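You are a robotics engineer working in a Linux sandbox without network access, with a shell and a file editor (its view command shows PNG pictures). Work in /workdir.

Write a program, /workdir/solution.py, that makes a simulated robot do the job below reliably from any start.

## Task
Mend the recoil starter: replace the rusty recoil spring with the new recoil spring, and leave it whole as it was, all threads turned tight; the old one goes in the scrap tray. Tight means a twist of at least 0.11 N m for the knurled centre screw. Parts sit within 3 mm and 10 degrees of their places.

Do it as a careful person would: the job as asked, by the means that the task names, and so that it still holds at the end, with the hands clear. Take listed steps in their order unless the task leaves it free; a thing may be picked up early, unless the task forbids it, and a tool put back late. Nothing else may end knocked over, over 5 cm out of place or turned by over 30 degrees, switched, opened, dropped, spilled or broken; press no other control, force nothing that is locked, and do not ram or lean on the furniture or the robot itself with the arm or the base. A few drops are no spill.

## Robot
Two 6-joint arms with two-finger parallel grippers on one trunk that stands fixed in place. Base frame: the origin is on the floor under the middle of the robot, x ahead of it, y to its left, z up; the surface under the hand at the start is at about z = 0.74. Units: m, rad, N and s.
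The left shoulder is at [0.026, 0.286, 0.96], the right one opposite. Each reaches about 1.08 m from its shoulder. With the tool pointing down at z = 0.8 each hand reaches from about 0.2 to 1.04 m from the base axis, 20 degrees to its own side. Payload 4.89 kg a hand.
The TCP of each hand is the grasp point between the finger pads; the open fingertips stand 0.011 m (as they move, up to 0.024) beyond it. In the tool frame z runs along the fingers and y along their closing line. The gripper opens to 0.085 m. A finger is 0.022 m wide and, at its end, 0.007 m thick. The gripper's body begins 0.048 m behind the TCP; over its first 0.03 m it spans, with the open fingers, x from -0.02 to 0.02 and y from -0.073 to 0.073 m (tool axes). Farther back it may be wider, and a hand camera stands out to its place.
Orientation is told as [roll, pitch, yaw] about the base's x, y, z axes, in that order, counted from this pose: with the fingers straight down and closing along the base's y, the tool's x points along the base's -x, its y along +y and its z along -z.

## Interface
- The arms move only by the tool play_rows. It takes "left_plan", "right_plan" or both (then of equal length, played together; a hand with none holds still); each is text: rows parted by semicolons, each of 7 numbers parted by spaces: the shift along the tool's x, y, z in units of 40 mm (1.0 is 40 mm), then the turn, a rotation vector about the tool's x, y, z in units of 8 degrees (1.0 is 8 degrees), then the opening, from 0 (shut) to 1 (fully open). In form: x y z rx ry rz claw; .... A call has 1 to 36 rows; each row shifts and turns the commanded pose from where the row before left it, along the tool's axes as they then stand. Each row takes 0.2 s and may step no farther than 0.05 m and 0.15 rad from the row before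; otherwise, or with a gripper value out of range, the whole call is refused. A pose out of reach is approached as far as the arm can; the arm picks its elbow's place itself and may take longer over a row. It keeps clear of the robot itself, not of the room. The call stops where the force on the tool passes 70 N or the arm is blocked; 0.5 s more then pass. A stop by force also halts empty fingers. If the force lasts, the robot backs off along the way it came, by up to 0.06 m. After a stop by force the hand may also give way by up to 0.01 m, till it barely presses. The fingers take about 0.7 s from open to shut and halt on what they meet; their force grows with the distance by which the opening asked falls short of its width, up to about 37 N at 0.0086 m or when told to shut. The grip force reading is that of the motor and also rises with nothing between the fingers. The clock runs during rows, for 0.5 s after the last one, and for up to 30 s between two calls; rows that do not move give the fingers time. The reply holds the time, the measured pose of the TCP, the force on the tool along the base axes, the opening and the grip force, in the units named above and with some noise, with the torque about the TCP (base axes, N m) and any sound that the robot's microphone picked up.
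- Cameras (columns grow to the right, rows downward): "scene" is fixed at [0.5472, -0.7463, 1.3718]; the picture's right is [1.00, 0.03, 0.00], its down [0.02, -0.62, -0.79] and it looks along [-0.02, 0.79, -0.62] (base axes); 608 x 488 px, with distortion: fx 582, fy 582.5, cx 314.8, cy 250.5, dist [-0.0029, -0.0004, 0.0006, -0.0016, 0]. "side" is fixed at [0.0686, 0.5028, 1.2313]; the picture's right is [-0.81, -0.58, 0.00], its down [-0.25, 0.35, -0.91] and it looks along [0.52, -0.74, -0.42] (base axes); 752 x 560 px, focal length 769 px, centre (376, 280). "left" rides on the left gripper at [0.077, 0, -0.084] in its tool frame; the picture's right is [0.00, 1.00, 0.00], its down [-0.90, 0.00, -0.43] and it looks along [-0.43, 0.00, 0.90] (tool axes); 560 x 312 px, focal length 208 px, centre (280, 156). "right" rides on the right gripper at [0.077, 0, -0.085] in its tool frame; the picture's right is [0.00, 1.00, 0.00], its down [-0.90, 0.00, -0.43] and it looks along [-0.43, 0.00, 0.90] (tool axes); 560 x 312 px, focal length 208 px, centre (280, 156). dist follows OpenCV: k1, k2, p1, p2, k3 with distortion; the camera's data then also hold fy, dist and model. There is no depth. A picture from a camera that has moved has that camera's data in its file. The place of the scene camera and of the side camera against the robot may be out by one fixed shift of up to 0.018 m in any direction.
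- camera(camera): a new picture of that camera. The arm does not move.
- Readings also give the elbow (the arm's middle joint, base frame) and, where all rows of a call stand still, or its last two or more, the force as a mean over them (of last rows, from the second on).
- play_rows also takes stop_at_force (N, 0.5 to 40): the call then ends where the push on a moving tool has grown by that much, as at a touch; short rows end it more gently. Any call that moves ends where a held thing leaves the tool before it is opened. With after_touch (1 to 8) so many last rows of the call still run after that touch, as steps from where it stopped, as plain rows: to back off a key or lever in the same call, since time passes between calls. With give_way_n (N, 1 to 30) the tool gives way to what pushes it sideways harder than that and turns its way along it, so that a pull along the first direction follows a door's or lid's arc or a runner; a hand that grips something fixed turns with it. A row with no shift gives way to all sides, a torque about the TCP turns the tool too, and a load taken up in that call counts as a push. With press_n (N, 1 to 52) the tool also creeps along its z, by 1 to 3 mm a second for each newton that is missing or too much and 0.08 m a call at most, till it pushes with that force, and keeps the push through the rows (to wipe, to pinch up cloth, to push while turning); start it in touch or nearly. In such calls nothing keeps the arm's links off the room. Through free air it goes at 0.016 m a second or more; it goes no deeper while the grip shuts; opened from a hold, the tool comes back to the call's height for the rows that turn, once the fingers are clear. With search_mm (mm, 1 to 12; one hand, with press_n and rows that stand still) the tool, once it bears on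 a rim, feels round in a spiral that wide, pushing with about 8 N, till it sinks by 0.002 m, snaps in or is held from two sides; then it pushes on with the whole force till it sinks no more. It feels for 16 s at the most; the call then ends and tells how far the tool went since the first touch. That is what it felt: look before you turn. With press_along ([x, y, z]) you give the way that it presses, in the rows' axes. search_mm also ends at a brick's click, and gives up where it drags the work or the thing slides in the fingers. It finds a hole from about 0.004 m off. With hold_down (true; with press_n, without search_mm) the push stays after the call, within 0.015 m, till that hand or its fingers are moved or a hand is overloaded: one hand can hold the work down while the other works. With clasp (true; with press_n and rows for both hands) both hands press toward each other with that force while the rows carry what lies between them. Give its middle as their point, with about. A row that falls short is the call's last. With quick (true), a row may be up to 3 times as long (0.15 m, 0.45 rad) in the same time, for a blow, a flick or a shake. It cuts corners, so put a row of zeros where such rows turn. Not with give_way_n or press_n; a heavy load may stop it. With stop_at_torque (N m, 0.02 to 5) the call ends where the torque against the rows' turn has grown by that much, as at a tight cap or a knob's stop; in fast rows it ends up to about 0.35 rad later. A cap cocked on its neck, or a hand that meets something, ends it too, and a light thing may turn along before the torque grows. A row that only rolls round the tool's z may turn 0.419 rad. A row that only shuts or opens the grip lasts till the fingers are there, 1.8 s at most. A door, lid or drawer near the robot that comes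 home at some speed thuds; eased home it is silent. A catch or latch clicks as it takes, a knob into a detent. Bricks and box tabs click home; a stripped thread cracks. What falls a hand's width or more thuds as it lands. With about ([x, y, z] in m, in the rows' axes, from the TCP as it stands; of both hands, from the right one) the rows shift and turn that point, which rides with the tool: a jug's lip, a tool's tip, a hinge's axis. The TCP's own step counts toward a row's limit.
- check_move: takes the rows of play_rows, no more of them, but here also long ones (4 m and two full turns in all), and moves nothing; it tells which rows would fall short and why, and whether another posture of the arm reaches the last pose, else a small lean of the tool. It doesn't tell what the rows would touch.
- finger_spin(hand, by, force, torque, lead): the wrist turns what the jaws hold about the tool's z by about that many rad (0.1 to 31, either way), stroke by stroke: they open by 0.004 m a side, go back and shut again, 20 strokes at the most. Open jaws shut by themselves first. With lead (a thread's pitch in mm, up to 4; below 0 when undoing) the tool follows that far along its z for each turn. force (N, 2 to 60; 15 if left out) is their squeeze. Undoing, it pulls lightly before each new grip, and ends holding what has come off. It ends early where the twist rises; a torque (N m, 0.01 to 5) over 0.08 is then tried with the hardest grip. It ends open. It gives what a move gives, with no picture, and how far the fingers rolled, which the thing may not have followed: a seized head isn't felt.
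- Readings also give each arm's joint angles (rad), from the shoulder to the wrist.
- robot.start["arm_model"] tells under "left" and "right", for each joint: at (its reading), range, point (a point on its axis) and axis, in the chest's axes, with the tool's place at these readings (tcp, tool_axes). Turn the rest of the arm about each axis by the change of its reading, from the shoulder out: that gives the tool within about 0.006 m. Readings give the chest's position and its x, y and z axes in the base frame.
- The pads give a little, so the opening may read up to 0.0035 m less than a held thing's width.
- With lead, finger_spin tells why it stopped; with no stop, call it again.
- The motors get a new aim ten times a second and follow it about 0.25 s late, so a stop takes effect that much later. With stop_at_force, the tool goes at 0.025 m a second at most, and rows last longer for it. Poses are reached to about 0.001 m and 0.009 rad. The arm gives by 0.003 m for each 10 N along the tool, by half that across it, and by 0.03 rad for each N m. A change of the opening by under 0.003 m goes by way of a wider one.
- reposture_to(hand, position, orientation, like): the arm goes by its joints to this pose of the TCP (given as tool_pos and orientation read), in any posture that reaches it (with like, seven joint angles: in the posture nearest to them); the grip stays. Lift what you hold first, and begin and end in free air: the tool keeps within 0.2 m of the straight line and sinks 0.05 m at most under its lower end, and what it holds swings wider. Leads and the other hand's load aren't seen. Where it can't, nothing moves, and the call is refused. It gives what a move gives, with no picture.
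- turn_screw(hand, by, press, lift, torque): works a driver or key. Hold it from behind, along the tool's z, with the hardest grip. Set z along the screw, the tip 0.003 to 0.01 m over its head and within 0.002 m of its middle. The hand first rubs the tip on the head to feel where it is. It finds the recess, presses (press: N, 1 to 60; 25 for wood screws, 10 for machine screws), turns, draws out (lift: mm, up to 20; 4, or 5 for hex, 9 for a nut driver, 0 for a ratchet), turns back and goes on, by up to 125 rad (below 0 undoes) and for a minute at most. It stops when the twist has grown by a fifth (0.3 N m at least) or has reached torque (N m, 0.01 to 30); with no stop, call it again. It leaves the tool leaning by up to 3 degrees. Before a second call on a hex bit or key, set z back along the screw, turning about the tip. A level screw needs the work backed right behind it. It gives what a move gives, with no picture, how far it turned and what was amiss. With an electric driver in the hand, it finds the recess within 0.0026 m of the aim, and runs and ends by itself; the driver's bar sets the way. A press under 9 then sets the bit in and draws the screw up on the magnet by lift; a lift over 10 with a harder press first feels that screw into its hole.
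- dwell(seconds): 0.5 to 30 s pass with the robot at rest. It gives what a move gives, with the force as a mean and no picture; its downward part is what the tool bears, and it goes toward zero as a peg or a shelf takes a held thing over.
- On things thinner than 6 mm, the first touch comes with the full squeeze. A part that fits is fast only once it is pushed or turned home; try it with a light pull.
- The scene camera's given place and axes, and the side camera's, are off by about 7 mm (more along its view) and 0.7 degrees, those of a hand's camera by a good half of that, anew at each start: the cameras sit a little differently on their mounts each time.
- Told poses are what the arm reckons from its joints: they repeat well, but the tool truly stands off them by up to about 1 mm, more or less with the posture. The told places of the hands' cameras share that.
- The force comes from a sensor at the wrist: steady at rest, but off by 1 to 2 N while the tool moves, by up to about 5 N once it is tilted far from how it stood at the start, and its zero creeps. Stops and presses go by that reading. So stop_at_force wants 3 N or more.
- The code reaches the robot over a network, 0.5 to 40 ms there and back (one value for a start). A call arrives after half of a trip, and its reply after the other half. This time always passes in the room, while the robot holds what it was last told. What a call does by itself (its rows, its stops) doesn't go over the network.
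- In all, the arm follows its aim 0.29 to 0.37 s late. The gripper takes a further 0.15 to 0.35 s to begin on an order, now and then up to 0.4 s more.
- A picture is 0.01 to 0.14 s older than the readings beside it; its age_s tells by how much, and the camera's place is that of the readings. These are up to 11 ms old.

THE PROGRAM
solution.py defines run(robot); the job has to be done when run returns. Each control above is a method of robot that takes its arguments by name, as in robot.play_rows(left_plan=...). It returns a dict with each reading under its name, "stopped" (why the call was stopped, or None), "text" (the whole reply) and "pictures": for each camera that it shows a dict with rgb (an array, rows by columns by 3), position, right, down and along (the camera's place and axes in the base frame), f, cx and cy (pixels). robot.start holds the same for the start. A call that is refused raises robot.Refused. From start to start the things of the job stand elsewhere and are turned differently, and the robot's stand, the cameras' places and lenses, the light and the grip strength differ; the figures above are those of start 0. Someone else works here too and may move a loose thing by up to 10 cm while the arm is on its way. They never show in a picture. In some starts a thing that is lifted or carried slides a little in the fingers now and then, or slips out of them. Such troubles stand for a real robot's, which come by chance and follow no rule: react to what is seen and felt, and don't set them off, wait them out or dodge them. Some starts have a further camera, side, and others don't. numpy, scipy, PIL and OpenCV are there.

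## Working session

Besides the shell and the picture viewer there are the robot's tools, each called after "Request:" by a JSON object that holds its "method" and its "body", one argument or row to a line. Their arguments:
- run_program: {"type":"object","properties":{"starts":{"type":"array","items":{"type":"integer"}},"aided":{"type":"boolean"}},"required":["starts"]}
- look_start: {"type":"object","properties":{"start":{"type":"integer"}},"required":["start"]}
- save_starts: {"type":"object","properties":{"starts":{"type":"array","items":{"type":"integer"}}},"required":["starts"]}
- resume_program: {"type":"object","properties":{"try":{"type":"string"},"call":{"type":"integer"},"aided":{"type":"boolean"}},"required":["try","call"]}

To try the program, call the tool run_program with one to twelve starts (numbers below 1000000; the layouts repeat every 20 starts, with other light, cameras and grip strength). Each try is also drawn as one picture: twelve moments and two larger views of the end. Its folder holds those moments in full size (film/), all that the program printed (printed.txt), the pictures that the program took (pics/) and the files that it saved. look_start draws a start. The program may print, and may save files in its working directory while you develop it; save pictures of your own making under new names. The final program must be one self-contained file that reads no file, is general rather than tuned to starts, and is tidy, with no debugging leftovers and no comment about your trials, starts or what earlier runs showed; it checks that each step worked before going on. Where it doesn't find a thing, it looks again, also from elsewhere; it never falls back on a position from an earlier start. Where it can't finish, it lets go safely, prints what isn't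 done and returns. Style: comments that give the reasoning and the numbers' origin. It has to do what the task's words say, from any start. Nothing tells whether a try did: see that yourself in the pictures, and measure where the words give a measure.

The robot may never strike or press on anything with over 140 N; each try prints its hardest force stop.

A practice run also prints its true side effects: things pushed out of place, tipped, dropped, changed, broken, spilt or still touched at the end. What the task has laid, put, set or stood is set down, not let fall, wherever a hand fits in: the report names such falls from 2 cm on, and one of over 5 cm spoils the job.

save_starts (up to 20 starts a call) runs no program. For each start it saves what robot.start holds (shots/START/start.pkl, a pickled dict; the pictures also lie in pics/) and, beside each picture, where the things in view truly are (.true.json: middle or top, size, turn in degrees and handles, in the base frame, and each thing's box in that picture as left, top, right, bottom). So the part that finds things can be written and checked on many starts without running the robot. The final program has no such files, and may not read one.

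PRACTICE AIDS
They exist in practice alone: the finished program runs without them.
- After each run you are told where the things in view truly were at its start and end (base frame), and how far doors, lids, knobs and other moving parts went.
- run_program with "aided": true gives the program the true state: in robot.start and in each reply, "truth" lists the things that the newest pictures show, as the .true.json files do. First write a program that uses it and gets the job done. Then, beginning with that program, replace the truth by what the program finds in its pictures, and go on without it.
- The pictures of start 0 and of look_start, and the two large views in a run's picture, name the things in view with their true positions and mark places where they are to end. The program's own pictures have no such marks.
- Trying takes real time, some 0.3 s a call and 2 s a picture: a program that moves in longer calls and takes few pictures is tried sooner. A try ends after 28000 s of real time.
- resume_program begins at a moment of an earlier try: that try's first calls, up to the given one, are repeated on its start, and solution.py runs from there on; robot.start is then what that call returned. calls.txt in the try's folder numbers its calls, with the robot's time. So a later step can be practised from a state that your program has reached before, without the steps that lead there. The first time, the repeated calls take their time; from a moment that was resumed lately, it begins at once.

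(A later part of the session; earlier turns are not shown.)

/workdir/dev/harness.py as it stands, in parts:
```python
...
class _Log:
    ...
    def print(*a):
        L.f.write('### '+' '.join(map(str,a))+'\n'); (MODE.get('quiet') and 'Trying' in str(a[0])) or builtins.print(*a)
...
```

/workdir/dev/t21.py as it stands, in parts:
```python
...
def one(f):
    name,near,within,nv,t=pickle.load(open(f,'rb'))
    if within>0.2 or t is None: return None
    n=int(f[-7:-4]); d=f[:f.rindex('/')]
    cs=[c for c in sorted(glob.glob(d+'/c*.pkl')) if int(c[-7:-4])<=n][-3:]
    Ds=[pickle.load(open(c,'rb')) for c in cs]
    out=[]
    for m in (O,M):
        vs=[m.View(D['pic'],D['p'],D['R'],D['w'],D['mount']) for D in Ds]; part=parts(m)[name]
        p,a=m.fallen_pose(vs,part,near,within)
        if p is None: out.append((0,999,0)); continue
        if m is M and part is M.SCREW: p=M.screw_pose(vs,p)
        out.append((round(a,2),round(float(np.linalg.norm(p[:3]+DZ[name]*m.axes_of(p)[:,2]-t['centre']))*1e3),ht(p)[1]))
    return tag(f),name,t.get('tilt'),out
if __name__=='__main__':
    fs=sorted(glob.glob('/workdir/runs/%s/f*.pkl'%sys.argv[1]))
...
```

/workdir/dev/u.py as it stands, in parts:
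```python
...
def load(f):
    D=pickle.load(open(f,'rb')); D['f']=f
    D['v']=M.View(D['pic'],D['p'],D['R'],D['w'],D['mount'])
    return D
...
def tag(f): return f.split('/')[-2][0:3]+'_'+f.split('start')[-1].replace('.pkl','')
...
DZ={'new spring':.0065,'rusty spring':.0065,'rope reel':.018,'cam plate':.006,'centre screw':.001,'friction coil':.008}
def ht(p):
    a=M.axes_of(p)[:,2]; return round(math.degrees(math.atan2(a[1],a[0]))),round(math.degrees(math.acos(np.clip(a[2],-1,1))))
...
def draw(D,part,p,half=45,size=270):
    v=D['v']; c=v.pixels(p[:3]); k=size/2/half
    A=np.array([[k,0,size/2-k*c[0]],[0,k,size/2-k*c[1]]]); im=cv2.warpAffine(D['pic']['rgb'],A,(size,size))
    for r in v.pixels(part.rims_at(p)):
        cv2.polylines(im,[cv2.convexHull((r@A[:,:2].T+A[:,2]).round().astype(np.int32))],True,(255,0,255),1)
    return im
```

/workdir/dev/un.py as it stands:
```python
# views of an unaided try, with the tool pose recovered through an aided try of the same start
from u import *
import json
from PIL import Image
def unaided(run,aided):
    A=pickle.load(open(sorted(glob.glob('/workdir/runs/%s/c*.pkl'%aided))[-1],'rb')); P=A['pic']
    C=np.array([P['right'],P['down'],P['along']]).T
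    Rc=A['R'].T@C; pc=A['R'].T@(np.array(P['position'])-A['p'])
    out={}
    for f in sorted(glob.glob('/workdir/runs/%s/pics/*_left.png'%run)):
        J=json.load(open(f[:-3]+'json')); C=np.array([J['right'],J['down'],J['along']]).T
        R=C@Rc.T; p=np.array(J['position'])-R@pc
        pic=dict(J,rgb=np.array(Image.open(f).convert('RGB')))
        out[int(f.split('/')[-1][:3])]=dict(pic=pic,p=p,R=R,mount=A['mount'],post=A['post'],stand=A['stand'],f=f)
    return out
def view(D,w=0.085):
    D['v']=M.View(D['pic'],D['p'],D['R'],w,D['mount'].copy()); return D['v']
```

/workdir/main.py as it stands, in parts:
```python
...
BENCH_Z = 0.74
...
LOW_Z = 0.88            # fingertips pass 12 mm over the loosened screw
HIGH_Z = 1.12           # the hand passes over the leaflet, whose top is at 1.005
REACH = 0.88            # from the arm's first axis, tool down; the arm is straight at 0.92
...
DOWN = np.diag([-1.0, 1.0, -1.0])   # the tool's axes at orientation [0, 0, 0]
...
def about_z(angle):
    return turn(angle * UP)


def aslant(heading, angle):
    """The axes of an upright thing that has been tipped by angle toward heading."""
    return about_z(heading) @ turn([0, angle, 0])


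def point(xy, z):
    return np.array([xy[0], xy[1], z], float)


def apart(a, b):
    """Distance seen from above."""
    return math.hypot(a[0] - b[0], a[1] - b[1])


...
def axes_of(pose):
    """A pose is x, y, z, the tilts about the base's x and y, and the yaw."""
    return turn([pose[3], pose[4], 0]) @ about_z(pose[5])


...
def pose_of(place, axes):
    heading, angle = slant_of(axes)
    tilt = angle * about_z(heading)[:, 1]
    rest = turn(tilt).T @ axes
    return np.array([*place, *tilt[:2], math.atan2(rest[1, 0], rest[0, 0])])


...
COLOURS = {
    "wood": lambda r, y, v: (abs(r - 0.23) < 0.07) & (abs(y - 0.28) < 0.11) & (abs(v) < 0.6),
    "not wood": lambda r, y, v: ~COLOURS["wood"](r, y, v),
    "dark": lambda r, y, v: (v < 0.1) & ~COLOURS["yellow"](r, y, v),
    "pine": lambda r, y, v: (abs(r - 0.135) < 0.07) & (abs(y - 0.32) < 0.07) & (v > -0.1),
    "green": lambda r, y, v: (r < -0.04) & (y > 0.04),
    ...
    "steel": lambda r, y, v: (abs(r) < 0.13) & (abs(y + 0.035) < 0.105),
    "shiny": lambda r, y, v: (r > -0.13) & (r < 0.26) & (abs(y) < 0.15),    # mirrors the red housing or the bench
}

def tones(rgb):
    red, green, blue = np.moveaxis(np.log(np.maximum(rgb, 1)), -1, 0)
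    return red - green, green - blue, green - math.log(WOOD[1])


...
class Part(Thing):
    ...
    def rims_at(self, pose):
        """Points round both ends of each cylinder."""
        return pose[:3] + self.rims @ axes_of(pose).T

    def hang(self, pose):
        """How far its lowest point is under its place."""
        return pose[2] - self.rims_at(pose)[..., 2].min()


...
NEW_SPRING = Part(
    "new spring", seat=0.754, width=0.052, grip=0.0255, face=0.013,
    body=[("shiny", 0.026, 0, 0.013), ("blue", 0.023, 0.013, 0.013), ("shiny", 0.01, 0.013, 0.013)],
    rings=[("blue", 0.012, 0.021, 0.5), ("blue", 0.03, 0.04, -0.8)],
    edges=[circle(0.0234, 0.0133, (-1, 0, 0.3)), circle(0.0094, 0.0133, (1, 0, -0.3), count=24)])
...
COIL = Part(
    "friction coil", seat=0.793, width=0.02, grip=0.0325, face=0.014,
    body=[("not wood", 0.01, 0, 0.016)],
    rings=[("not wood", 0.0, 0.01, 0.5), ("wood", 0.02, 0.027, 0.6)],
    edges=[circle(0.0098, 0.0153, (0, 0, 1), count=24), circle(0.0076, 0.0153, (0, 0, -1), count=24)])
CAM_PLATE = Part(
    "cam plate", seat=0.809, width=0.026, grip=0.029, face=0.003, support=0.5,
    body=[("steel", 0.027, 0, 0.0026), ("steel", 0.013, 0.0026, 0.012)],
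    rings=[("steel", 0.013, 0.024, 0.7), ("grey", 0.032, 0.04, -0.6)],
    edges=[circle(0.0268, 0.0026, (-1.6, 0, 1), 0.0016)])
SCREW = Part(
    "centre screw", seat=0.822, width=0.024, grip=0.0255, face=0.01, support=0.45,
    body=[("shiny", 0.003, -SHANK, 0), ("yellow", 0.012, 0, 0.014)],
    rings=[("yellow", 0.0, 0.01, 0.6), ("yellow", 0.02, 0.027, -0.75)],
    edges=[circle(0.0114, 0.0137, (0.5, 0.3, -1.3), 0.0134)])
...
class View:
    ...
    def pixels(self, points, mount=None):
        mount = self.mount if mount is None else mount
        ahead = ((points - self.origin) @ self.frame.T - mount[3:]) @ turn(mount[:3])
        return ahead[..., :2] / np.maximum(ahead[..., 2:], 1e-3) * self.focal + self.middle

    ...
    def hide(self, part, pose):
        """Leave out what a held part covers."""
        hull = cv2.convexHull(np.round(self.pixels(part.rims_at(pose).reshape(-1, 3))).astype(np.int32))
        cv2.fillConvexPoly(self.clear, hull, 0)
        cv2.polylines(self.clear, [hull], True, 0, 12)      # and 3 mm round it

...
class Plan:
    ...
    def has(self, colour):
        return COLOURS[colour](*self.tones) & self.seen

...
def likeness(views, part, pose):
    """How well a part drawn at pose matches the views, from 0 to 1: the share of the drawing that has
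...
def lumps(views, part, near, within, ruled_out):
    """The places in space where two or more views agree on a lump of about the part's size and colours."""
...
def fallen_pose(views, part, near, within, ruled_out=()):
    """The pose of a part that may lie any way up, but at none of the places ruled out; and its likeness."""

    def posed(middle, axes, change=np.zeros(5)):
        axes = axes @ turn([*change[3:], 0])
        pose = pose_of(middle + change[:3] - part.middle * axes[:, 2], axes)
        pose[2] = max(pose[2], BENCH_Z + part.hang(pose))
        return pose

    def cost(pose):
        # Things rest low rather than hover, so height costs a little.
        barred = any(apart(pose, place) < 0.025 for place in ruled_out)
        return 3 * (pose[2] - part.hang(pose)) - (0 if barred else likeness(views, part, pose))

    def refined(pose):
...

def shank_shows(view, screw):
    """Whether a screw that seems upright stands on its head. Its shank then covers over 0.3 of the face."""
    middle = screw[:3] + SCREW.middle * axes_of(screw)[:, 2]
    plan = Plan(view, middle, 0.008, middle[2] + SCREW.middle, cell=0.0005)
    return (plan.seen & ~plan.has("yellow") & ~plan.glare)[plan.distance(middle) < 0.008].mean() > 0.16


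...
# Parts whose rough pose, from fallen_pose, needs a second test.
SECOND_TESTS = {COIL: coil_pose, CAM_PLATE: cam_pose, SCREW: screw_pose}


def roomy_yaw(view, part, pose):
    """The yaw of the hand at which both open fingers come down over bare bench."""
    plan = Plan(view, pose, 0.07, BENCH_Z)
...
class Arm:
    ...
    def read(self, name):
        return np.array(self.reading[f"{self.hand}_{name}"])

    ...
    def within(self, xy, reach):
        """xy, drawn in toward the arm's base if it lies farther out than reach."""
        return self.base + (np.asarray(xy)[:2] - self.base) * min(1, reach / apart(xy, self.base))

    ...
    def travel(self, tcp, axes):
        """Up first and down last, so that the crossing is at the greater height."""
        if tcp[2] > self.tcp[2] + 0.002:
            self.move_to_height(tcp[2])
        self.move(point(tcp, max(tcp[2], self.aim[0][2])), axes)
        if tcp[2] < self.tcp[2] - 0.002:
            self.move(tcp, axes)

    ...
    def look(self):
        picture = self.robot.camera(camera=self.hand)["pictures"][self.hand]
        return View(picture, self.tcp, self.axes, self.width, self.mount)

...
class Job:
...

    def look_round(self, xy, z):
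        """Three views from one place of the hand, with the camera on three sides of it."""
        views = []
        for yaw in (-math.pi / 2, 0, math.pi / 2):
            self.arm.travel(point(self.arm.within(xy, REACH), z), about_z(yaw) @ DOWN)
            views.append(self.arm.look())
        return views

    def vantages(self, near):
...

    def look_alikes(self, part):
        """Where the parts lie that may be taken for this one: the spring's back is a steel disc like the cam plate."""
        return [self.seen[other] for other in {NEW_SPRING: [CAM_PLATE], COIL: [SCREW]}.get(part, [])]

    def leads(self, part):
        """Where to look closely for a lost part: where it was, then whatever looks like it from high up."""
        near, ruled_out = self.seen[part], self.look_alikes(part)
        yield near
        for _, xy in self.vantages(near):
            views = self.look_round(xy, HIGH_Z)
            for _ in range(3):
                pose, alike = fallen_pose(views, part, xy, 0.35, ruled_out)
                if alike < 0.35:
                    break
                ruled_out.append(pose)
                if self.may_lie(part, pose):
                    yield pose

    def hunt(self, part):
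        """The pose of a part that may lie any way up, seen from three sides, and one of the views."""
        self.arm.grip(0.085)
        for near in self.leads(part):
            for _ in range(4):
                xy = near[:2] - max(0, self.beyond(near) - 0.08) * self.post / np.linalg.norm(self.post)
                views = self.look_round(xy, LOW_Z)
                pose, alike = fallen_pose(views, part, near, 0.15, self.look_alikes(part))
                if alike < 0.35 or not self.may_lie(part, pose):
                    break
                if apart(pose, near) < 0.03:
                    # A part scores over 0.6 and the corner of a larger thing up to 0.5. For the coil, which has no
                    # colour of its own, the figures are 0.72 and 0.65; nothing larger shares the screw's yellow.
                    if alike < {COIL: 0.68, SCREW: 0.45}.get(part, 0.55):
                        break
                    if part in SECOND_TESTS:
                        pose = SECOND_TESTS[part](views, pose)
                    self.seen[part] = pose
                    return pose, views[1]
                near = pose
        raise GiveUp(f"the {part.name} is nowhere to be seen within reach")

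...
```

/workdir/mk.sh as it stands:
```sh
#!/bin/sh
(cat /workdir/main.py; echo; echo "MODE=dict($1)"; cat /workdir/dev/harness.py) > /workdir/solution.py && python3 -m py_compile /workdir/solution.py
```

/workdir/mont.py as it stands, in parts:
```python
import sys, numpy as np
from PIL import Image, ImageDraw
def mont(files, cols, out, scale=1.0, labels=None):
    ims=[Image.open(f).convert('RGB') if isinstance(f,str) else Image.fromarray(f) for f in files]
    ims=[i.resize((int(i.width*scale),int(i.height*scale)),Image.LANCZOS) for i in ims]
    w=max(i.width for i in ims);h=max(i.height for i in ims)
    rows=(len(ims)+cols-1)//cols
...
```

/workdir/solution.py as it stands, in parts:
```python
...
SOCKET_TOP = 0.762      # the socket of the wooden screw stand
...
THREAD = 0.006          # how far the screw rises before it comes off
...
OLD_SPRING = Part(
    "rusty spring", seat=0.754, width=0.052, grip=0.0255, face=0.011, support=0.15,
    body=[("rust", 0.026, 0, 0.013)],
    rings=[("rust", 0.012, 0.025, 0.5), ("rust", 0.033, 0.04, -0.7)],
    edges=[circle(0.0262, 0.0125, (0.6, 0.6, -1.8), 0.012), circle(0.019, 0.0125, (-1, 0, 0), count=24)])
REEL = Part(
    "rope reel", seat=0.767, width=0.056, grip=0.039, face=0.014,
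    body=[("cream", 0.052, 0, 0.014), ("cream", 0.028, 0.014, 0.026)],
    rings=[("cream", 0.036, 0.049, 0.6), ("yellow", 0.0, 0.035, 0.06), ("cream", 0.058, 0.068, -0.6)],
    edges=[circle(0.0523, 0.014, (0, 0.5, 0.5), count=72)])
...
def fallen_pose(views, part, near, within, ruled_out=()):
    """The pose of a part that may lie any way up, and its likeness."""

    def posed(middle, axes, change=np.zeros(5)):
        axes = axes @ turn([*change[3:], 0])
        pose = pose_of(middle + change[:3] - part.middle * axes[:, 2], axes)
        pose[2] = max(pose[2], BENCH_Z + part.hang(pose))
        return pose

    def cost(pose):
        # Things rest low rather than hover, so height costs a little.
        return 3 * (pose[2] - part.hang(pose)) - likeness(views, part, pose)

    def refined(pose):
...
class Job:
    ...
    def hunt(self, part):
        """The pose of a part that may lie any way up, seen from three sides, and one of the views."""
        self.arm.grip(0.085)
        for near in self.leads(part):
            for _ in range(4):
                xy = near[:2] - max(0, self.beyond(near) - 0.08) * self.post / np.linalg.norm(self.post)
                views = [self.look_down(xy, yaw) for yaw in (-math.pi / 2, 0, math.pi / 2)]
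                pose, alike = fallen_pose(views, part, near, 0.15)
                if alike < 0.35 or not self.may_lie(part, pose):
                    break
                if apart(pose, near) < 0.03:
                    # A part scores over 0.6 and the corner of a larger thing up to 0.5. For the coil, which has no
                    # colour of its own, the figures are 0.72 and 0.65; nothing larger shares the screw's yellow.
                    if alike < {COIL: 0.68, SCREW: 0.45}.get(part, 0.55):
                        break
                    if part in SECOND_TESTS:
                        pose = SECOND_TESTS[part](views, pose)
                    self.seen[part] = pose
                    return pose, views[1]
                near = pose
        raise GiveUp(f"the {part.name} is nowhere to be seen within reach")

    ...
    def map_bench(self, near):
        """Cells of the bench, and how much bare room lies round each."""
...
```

View /tmp/a.png

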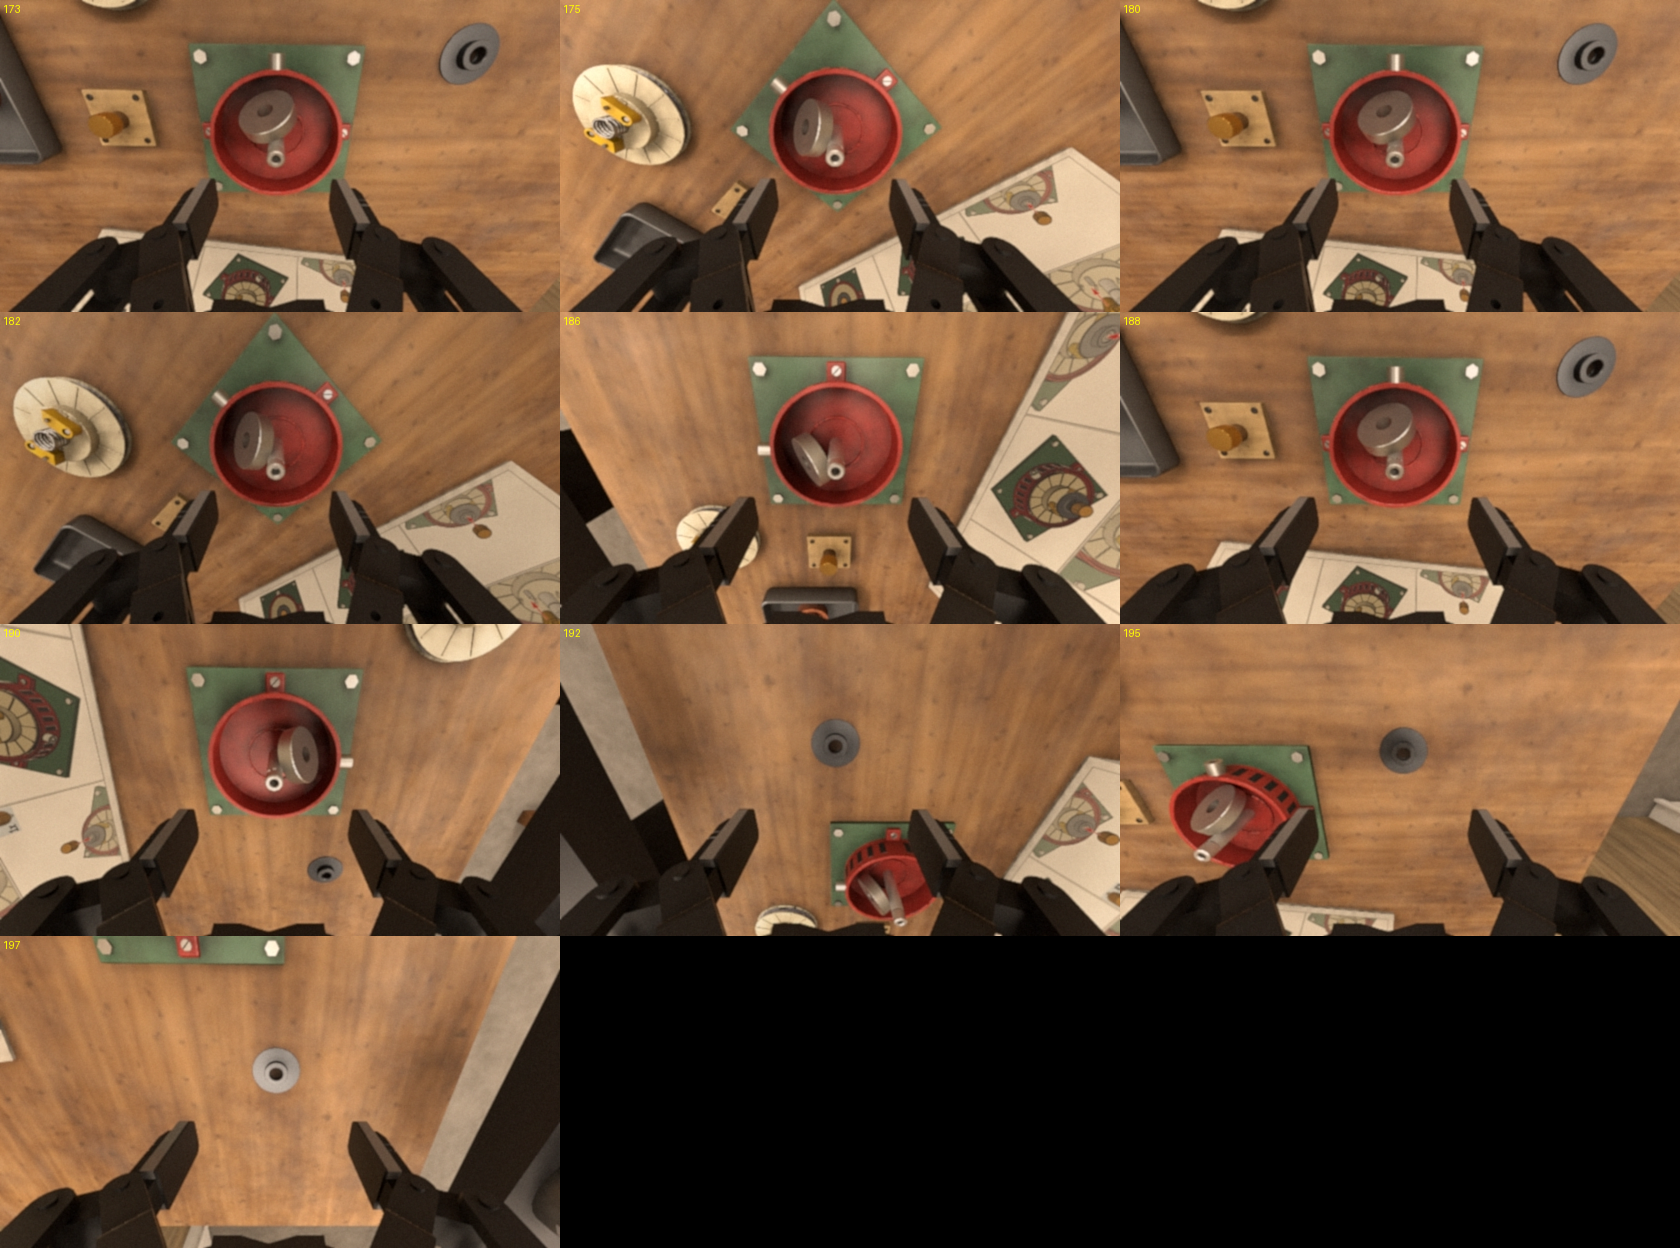

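```bash
cd /workdir; python3 - <<'E'
s=open('main.py').read()
def rep(a,b):
    global s
    assert s.count(a)==1,(s.count(a),a)
    s=s.replace(a,b)
rep('''        barred = any(apart(pose, place) < 0.025 for place in ruled_out)
        return 3 * (pose[2] - part.hang(pose)) - (0 if barred else likeness(views, part, pose))
''','''        return 3 * (pose[2] - part.hang(pose)) - likeness(views, part, pose)
''')
rep('''"""The pose of a part that may lie any way up, but at none of the places ruled out; and its likeness."""''','''"""The pose of a part that may lie any way up, and its likeness."""''')
rep('''"""Leave out what a held part covers."""''','''"""Leave out what a part at this pose covers."""''')
rep('''    def look_round(self, xy, z):
        """Three views from one place of the hand, with the camera on three sides of it."""
        views = []
        for yaw in (-math.pi / 2, 0, math.pi / 2):
            self.arm.travel(point(self.arm.within(xy, REACH), z), about_z(yaw) @ DOWN)
            views.append(self.arm.look())
        return views
''','''    def look_round(self, part, xy, z):
        """Three views in which to search for a part, with the camera on three sides of the hand."""
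        views = []
        for yaw in (-math.pi / 2, 0, math.pi / 2):
            self.arm.travel(point(self.arm.within(xy, REACH), z), about_z(yaw) @ DOWN)
            views.append(self.arm.look())
            if part in LOOK_ALIKES:
                views[-1].hide(LOOK_ALIKES[part], self.seen[LOOK_ALIKES[part]])
        return views
''')
rep('''    def look_alikes(self, part):
        """Where the parts lie that may be taken for this one: the spring's back is a steel disc like the cam plate."""
        return [self.seen[other] for other in {NEW_SPRING: [CAM_PLATE], COIL: [SCREW]}.get(part, [])]

''','')
rep('near, ruled_out = self.seen[part], self.look_alikes(part)','near, ruled_out = self.seen[part], []')
rep('views = self.look_round(xy, HIGH_Z)','views = self.look_round(part, xy, HIGH_Z)')
rep('views = self.look_round(xy, LOW_Z)','views = self.look_round(part, xy, LOW_Z)')
rep('fallen_pose(views, part, near, 0.15, self.look_alikes(part))','fallen_pose(views, part, near, 0.15)')
rep('''SECOND_TESTS = {COIL: coil_pose, CAM_PLATE: cam_pose, SCREW: screw_pose}
''','''SECOND_TESTS = {COIL: coil_pose, CAM_PLATE: cam_pose, SCREW: screw_pose}

# What may be taken for a lost part: the spring's back is a steel disc, and the coil has no colour of its own.
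LOOK_ALIKES = {NEW_SPRING: CAM_PLATE, COIL: SCREW}
''')
open('main.py','w').write(s)
E
cd dev; cat > t33.py <<'E'
from un import *
import time
U=unaided('061_start464','062_start464')
Ds=[U[k] for k in (186,188,190)]
vs=[view(D) for D in Ds]
cam=np.array([0.434,0.305,0.74,0,0,0])
for v in vs: v.hide(M.CAM_PLATE,cam)
part=M.NEW_SPRING
near=np.array([0.509,0.12])
print([l.round(3) for l in M.lumps(vs,part,near,0.15,())])
t=time.time();p,a=M.fallen_pose(vs,part,near,0.15)
print(p.round(3),a,ht(p),(p[:3]+0.0065*M.axes_of(p)[:,2]).round(3),time.time()-t)
ims=[draw(D,part,p,60,360) for D in Ds]
for D in Ds:
    v=D['v']; D2=dict(D,pic=dict(rgb=np.uint8(np.dstack([v.has['shiny']*255,v.clear*100,v.has['blue']*255]))))
    ims.append(draw(D2,part,p,60,360))
mont(ims,3,'/tmp/a.png')
E
python3 t33.py
```

```text
[array([0.659, 0.04 , 0.806]), array([0.485, 0.112, 0.776]), array([0.659, 0.13 , 0.806]), array([0.659, 0.172, 0.826]), array([0.621, 0.05 , 0.826]), array([0.659, 0.212, 0.816])]
[ 0.48   0.11   0.783 -0.784  1.935  0.138] 0.7901765341163692 (22, 120) [0.485 0.112 0.78 ] 1.6688871383666992
```

View /tmp/a.png

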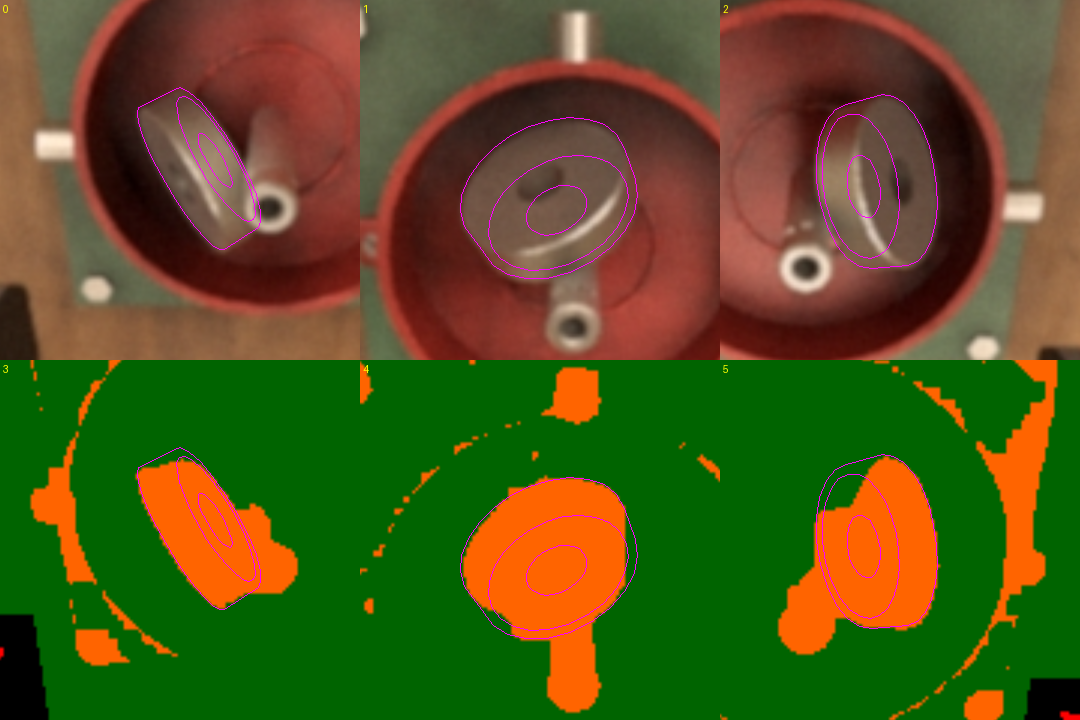

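```bash
cd /workdir; tail -3 runs/062_start464/log.txt | cut -c1-400; python3 - <<'E'
import pickle,glob
A=pickle.load(open(sorted(glob.glob('/workdir/runs/062_start464/c*.pkl'))[-1],'rb'))
print(A['tray'],A['post'],A['stand'],A['mount'])
E
grep -n 'YAW\|want' runs/062_start464/log.txt | head -2; grep -h 'rope reel\|pawl' runs/062_start464/printed.txt | head; ls runs/062_start464 | head -5; sed -n 140,162p runs/061_start464/calls.txt
cd dev; sed -i "s/if within>0.2 or t is None: return None/if within>0.2 or t is None or (len(sys.argv)>2 and name not in sys.argv[2]): return None/" t21.py; time python3 t21.py '0[345]*' 'new spring'
```

```text
224  731.8 finish>withdraw>move_to_height>move p[509.8, 119.9, 880.6] o[-0.0, -0.0, -0.04] w38.4 F[0.5, 0.0, -0.3]
225  733.6 finish>move_to_height>move p[509.6, 120.0, 999.5] o[-0.0, -0.0, -0.04] w38.4 F[0.8, -0.3, -0.3]
post [0.50922499 0.11988291] stand [ 0.49912426 -0.0449466 ] mount [ 0.0036  0.0088 -0.0051  0.0025  0.0052  0.003 ] spots {'cam plate': [0.434, 0.305], 'rope reel': [0.344, -0.015]}
[ 0.46879851 -0.18467415  0.74        0.          0.          0.00102397] [0.50922499 0.11988291] [ 0.49912426 -0.0449466 ] [ 0.00355049  0.00883079 -0.00506375  0.00251929  0.00519662  0.00298692]
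c007.pkl
c010.pkl
c013.pkl
c016.pkl
c018.pkl
140 466.8 s play_rows
141 468.0 s play_rows
142 469.3 s play_rows
143 471.1 s play_rows
144 473.1 s play_rows
145 477.9 s play_rows
146 480.4 s play_rows
147 481.9 s play_rows
148 484.0 s play_rows
149 485.2 s play_rows
150 486.5 s play_rows
151 486.5 s camera
152 488.8 s play_rows
153 488.8 s camera
154 491.1 s play_rows
155 492.0 s play_rows
156 493.2 s play_rows
157 493.2 s camera
158 495.6 s play_rows
159 495.6 s camera
160 497.9 s play_rows
161 499.1 s play_rows
162 502.6 s play_rows
15
('031_1/f065', 'new spring', 180, [(np.float64(0.91), 3, 173), (np.float64(0.93), 7, 164)])
('031_1/f071', 'new spring', 180, [(np.float64(0.88), 2, 177), (np.float64(0.88), 6, 168)])
('031_1/f096', 'new spring', 180, [(np.float64(0.92), 2, 176), (np.float64(0.94), 6, 167)])
('031_1/f120', 'new spring', 0, [(np.float64(0.41), 191, 120), (np.float64(0.37), 164, 122)])
('031_1/f132', 'new spring', 0, [(np.float64(0.32), 412, 118), (np.float64(0.35), 440, 112)])
('031_1/f160', 'new spring', 0, [(np.float64(0.49), 217, 139), (np.float64(0.38), 280, 132)])
('031_1/f174', 'new spring', 0, [(np.float64(0.4), 142, 120), (np.float64(0.36), 149, 121)])
('031_1/f202', 'new spring', 0, [(np.float64(0.45), 378, 139), (np.float64(0.46), 462, 133)])
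('031_1/f218', 'new spring', 0, [(np.float64(0.62), 391, 133), (np.float64(0.6), 387, 99)])
real	0m49.136s
user	0m48.885s
sys	0m0.373s
```

```bash
cd /workdir/dev; cat > t34.py <<'E'
from un import *
f='/workdir/runs/031_start1/f071.pkl'
name,near,within,nv,t=pickle.load(open(f,'rb'))
n=71; d=f[:f.rindex('/')]
cs=[c for c in sorted(glob.glob(d+'/c*.pkl')) if int(c[-7:-4])<=n][-3:]
Ds=[load(c) for c in cs]; vs=[D['v'] for D in Ds]; part=M.NEW_SPRING
p,a=M.fallen_pose(vs,part,near,within)
ims=[draw(D,part,p,60,360) for D in Ds]
for D in Ds:
    v=D['v']; D2=dict(D,pic=dict(rgb=np.uint8(np.dstack([v.has['shiny']*255,v.clear*100,v.has['steel']*255]))))
    ims.append(draw(D2,part,p,60,360))
mont(ims,3,'/tmp/a.png')
import matplotlib
E
python3 t34.py 2>&1 | tail -1
```

```text
ModuleNotFoundError: No module named 'matplotlib'
```

View /tmp/a.png

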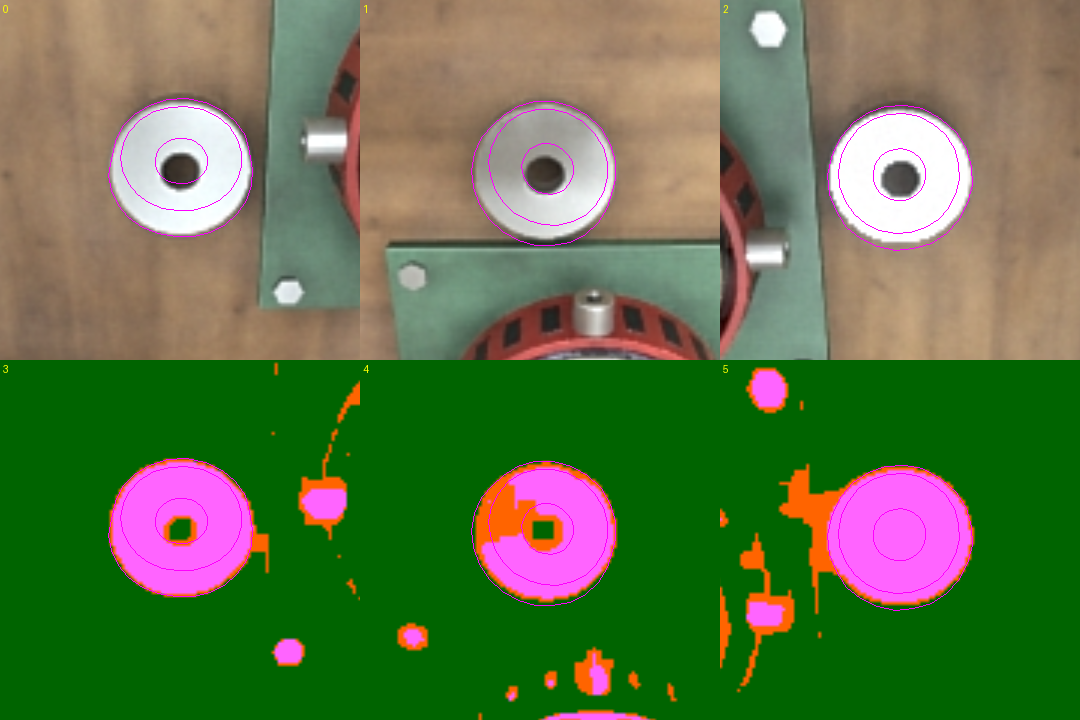

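```bash
cd /workdir/dev; cat > t35.py <<'E'
from un import *
U=unaided('061_start464','062_start464')
Ds=[U[k] for k in (186,188,190)]
vs=[view(D) for D in Ds]
p=np.array([ 0.48,0.11,0.783,-0.784,1.935,0.138])
for v in vs:
    m=np.zeros(v.clear.shape,np.uint8); cv2.fillConvexPoly(m,cv2.convexHull(v.pixels(M.NEW_SPRING.rims_at(p).reshape(-1,3)).astype(np.int32)),1)
    m=cv2.erode(m,np.ones((5,5)))>0
    print([np.percentile(t[m],[5,25,50,75,95]).round(2).tolist() for t in M.tones(v.rgb)])
f='/workdir/runs/031_start1/f071.pkl'
name,near,within,nv,t=pickle.load(open(f,'rb'))
n=71; d=f[:f.rindex('/')]
cs=[c for c in sorted(glob.glob(d+'/c*.pkl')) if int(c[-7:-4])<=n][-3:]
for nm,test in dict(old=lambda r,y,v:(abs(r)<0.13)&(abs(y)<0.14),
   wide=lambda r,y,v:(r>-0.13)&(r<0.26)&(abs(y)<0.15),
   d1=lambda r,y,v:(abs(y)<0.14)&(r>-0.13)&(r<0.13+0.13*(v<-0.1)),
   d2=lambda r,y,v:(abs(y)<0.14)&(r>-0.13)&(r<0.13+0.13*(v<-0.2)),
   d3=lambda r,y,v:(abs(y)<0.14)&(r>-0.13)&(r<0.13+0.13*(v<-0.3)),
   ).items():
    M.COLOURS['shiny']=test
    vs=[view(D) for D in Ds]
    for v in vs: v.hide(M.CAM_PLATE,np.array([0.434,0.305,0.74,0,0,0]))
    p,a=M.fallen_pose(vs,M.NEW_SPRING,np.array([.509,.12]),0.15)
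    print(nm,round(a,2),ht(p),(p[:3]+0.0065*M.axes_of(p)[:,2]).round(3),end=' | ')
    vs=[load(c)['v'] for c in cs]
    p,a=M.fallen_pose(vs,M.NEW_SPRING,near,0.15)
    print(round(a,2),ht(p),(p[:3]+0.0065*M.axes_of(p)[:,2]-t['centre']).round(3))
E
python3 t35.py 2>&1
```

```text
[[0.02, 0.04, 0.08, 0.13, 0.22], [0.01, 0.04, 0.07, 0.08, 0.11], [-0.51, -0.31, -0.08, 0.12, 0.32]]
[[0.03, 0.11, 0.13, 0.14, 0.18], [0.01, 0.04, 0.05, 0.07, 0.12], [-0.52, -0.33, -0.28, -0.22, 0.16]]
[[0.03, 0.09, 0.14, 0.15, 0.45], [0.03, 0.06, 0.08, 0.12, 0.15], [-0.79, -0.38, -0.31, -0.09, 0.24]]
old 0.58 (-16, 114) [0.688 0.03  0.766] | 0.89 (55, 173) [0.    0.001 0.004]
wide 0.79 (22, 120) [0.485 0.112 0.78 ] | 0.88 (81, 168) [0.    0.    0.006]
d1 0.79 (22, 120) [0.485 0.112 0.78 ] | 0.89 (76, 168) [0.    0.    0.006]
d2 0.8 (22, 120) [0.485 0.112 0.779] | 0.89 (76, 168) [0.    0.    0.006]
d3 0.71 (22, 121) [0.485 0.111 0.778] | 0.89 (76, 168) [0.    0.    0.006]
```

```bash
cd /workdir; python3 - <<'E'
s=open('main.py').read()
def rep(a,b):
    global s
    assert s.count(a)==1,(s.count(a),a)
    s=s.replace(a,b)
rep('''    "shiny": lambda r, y, v: (r > -0.13) & (r < 0.26) & (abs(y) < 0.15),    # mirrors the red housing or the bench
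''','''    "shiny": lambda r, y, v: (abs(y) < 0.14) & (r > -0.13) & (r < 0.13 + 0.13 * (v < 0)),   # dull red in the housing
''')
rep('''def shank_shows(view, screw):''','''def spring_pose(views, rough):
    """Bright steel bleeds a pixel into the bench, and a drawing tilted by 10 degrees covers that
    a little better. So a spring that matches nearly as well lying flat is taken to lie flat."""
    axis, half = axes_of(rough)[:, 2], NEW_SPRING.middle
    level = aslant(0, math.pi * (axis[2] < 0))
    flat = pose_of(point(rough[:3] + half * axis, BENCH_Z + half) - half * level[:, 2], level)
    return flat if likeness(views, NEW_SPRING, flat) > likeness(views, NEW_SPRING, rough) - 0.08 else rough


def shank_shows(view, screw):''')
rep('SECOND_TESTS = {COIL: coil_pose, CAM_PLATE: cam_pose, SCREW: screw_pose}','SECOND_TESTS = {COIL: coil_pose, CAM_PLATE: cam_pose, NEW_SPRING: spring_pose, SCREW: screw_pose}')
open('main.py','w').write(s)
E
cd dev; cat > t36.py <<'E'
from u import *
from multiprocessing import Pool
def one(f):
    name,near,within,nv,t=pickle.load(open(f,'rb'))
    if within>0.2 or t is None or name!='new spring': return None
    n=int(f[-7:-4]); d=f[:f.rindex('/')]
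    cs=[c for c in sorted(glob.glob(d+'/c*.pkl')) if int(c[-7:-4])<=n][-3:]
    vs=[load(c)['v'] for c in cs]; part=M.NEW_SPRING
    p,a=M.fallen_pose(vs,part,near,within)
    if p is None: return None
    axis, half = M.axes_of(p)[:, 2], part.middle
    level = M.aslant(0, math.pi * (axis[2] < 0))
    flat = M.pose_of(M.point(p[:3] + half * axis, M.BENCH_Z + half) - half * level[:, 2], level)
    e=lambda p:((p[:3]+DZ[name]*M.axes_of(p)[:,2]-t['centre'])*1e3).round().tolist()
    return tag(f),t.get('tilt'),t['centre'][2],'%.2f'%a,ht(p),e(p),'flat %.2f'%M.likeness(vs,part,flat)
if __name__=='__main__':
    fs=sorted(glob.glob('/workdir/runs/*/f*.pkl'))
    for r in Pool(2).map(one,fs,1):
        if r: print(r)
E
time python3 t36.py 2>&1
```

```text
multiprocessing.pool.RemoteTraceback: 
"""
Traceback (most recent call last):
  File "/workdir/dev/t36.py", line 5, in one
    if within>0.2 or t is None or name!='new spring': return None
       ^^^^^^^^^^
TypeError: '>' not supported between instances of 'str' and 'float'
"""

The above exception was the direct cause of the following exception:

Traceback (most recent call last):
  File "/workdir/dev/t36.py", line 18, in <module>
    for r in Pool(2).map(one,fs,1):
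             ~~~~~~~~~~~^^^^^^^^^^
TypeError: '>' not supported between instances of 'str' and 'float'
real	0m14.035s
user	0m25.633s
sys	0m0.259s
```

```bash
cd /workdir/dev; sed -i "s#runs/\*/f\*.pkl#runs/0[3456]*/f*.pkl#" t36.py; time python3 t36.py 2>&1
```

```text
('031_1/f065', 180, 0.746, '0.93', (-8, 168), [0.0, 1.0, 6.0], 'flat 0.88')
('031_1/f071', 180, 0.746, '0.89', (44, 172), [0.0, 1.0, 4.0], 'flat 0.86')
('031_1/f096', 180, 0.746, '0.94', (146, 167), [0.0, -1.0, 6.0], 'flat 0.91')
('031_1/f114', 0, 0.747, '0.88', (-150, 2), [0.0, -0.0, 1.0], 'flat 0.85')
('031_1/f120', 0, 0.747, '0.37', (-174, 122), [-134.0, 94.0, 18.0], 'flat 0.33')
('031_1/f132', 0, 0.747, '0.35', (130, 112), [-378.0, -224.0, 19.0], 'flat 0.26')
('031_1/f138', 0, 0.747, '0.49', (177, 123), [-147.0, -173.0, 18.0], 'flat 0.38')
('031_1/f154', 0, 0.747, '0.41', (98, 153), [-163.0, -187.0, 11.0], 'flat 0.20')
('031_1/f160', 0, 0.747, '0.39', (163, 148), [-167.0, -213.0, 12.0], 'flat 0.34')
('031_1/f174', 0, 0.747, '0.38', (179, 123), [-132.0, -50.0, 18.0], 'flat 0.30')
('031_1/f180', 0, 0.747, '0.52', (-69, 85), [-87.0, -379.0, 19.0], 'flat 0.06')
('031_1/f196', 0, 0.747, '0.65', (-78, 83), [-78.0, -463.0, 20.0], 'flat 0.11')
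('031_1/f202', 0, 0.747, '0.44', (50, 130), [26.0, -381.0, 17.0], 'flat 0.24')
('031_1/f218', 0, 0.747, '0.60', (-72, 99), [-89.0, -373.0, 28.0], 'flat 0.27')
('031_1/f224', 0, 0.747, '0.63', (-36, 146), [-75.0, -461.0, 13.0], 'flat 0.38')
real	0m13.653s
user	0m25.095s
sys	0m0.177s
```

```bash
cd /workdir; cat >> dev/harness.py <<'E'
def preset(j,post,stand,mount,tray,spots,reel_yaw,seen):
    j.post=np.array(post); j.stand=np.array(stand); j.arm.mount[:]=mount; j.tray=np.array(tray); j.reel_yaw=reel_yaw; j.raised=THREAD
    P={p.name:p for p in (SCREW,CAM_PLATE,REEL,OLD_SPRING,NEW_SPRING,COIL)}
    j.seen={p:j.post for p in P.values()}
    j.seen[SCREW]=np.array([*stand,SOCKET_TOP,0,0,0])
    j.bench=j.map_bench(j.post-[0.1,0])
    for n,xy in spots.items():
        j.spots[P[n]]=np.array(xy); j.seen[P[n]]=np.array([*xy,BENCH_Z,0,0,0])
    for n,xy in seen.items(): j.seen[P[n]]=np.array(xy)
E
./mk.sh "steps=['preset(j,[0.50922,0.11988],[0.49912,-0.04495],[0.00355,0.00883,-0.00506,0.00252,0.0052,0.00299],[0.4688,-0.18467,0.74,0,0,0.001],{\"cam plate\":[0.434,0.305],\"rope reel\":[0.344,-0.015]},0.0,{})',6]"; tail -c 100 solution.py; grep -n '^MODE' solution.py
```

```text
 j.seen[P[n]]=np.array([*xy,BENCH_Z,0,0,0])
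    for n,xy in seen.items(): j.seen[P[n]]=np.array(xy)
1422:MODE=dict(steps=['preset(j,[0.50922,0.11988],[0.49912,-0.04495],[0.00355,0.00883,-0.00506,0.00252,0.0052,0.00299],[0.4688,-0.18467,0.74,0,0,0.001],{"cam plate":[0.434,0.305],"rope reel":[0.344,-0.015]},0.0,{})',6])
```

Request:
{"method": "resume_program", "body": {
  "try": "061_start464",
  "call": 161,
  "aided": true
}}

```text
start 464: the program ran to its end; ended at 787 s after 138 calls; force stops 0; side effects: none; picture: runs/063_start464/film.png
truly, at the start (base frame, m): new recoil spring middle [0.375, 0.118, 0.747], turned 137.0 degrees; rope reel middle [0.51, 0.12, 0.785], turned -90.0 degrees; yellow starter pawl middle [0.51, 0.102, 0.8], turned -90.0 degrees; yellow starter pawl middle [0.51, 0.138, 0.8], turned 90.0 degrees; cam plate middle [0.51, 0.12, 0.815], turned -90.0 degrees; knurled centre screw middle [0.51, 0.12, 0.823], turned -90.0 degrees; scrap tray top [0.47, -0.185, 0.744], turned 90.0 degrees; scrap tray middle [0.47, -0.185, 0.754], turned -90.0 degrees; starter leaflet middle [0.784, 0.071, 0.873], turned -99.0 degrees
truly, at the end (base frame, m): new recoil spring middle [0.51, 0.12, 0.761], turned 75.0 degrees; rope reel middle [0.35, -0.02, 0.758], turned -90.0 degrees; yellow starter pawl middle [0.351, -0.039, 0.773], turned -90.0 degrees; yellow starter pawl middle [0.35, -0.002, 0.773], turned 90.0 degrees; friction coil middle [0.35, -0.02, 0.774], turned -90.0 degrees; cam plate middle [0.435, 0.305, 0.746], turned -90.0 degrees; knurled centre screw middle [0.5, -0.045, 0.763], turned -121.0 degrees; rusty recoil spring middle [0.469, -0.187, 0.75], turned -90.0 degrees; scrap tray top [0.47, -0.185, 0.744], turned 90.0 degrees;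 starter leaflet middle [0.784, 0.071, 0.873], turned -99.0 degrees; scrap tray middle [0.47, -0.185, 0.754], turned -90.0 degrees; bronze pivot bush middle [0.54, -0.57, 0.757], turned -90.0 degrees; bronze pivot bush middle [0.54, -0.52, 0.757], turned -90.0 degrees; rubber damper middle [0.598, -0.57, 0.756], turned -90.0 degrees; rubber damper middle [0.598, -0.52, 0.756], turned -90.0 degrees; needle bearing middle [0.656, -0.67, 0.773], turned -90.0 degrees
Trying again: the new spring does not stand where it was.
Trying again: the new spring does not stand where it was.
Trying again: the new spring is not in the fingers.
The starter is mended, and the rusty spring is in the scrap tray.
```

```bash
cd /workdir; grep '###' runs/063_start464/log.txt | cut -c1-220; ./mk.sh "drop=('new spring',), tops=('onto_post',), phases=(0,1,0), frac=(0.08,0.16), tip=(0.0,0.7), quiet=1, steps=[0,1,2,3,4,5,6]"
```

```text
### Trying again: the new spring does not stand where it was.
### Trying again: the new spring does not stand where it was.
### FALLEN 24 new spring views 3 like 0.80 err [-1.3, 0.0, -1.6] slant [22.0, 120.0] true [-22.0, -8.0] z779 tilt 119
### FALLEN 30 new spring views 3 like 0.78 err [-1.2, 0.3, -1.5] slant [24.0, 120.0] true [-22.0, -8.0] z779 tilt 119
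### FALLEN 64 new spring views 3 like 0.93 err [-0.4, -0.3, 5.7] slant [92.0, 168.0] true [-176.0, 141.0] z746 tilt 180
### Trying again: the new spring is not in the fingers.
### FALLEN 80 new spring views 3 like 0.93 err [-0.4, -0.6, 4.9] slant [179.0, 170.0] true [-177.0, 138.0] z746 tilt 180
### FALLEN 99 new spring views 3 like 0.93 err [-0.6, -0.6, 5.3] slant [146.0, 169.0] true [-174.0, 165.0] z746 tilt 180
### FALLEN 120 new spring views 3 like 0.85 err [-0.4, -0.3, 1.9] slant [-15.0, 5.0] true [-174.0, 178.0] z747 tilt 0
### The starter is mended, and the rusty spring is in the scrap tray.
```

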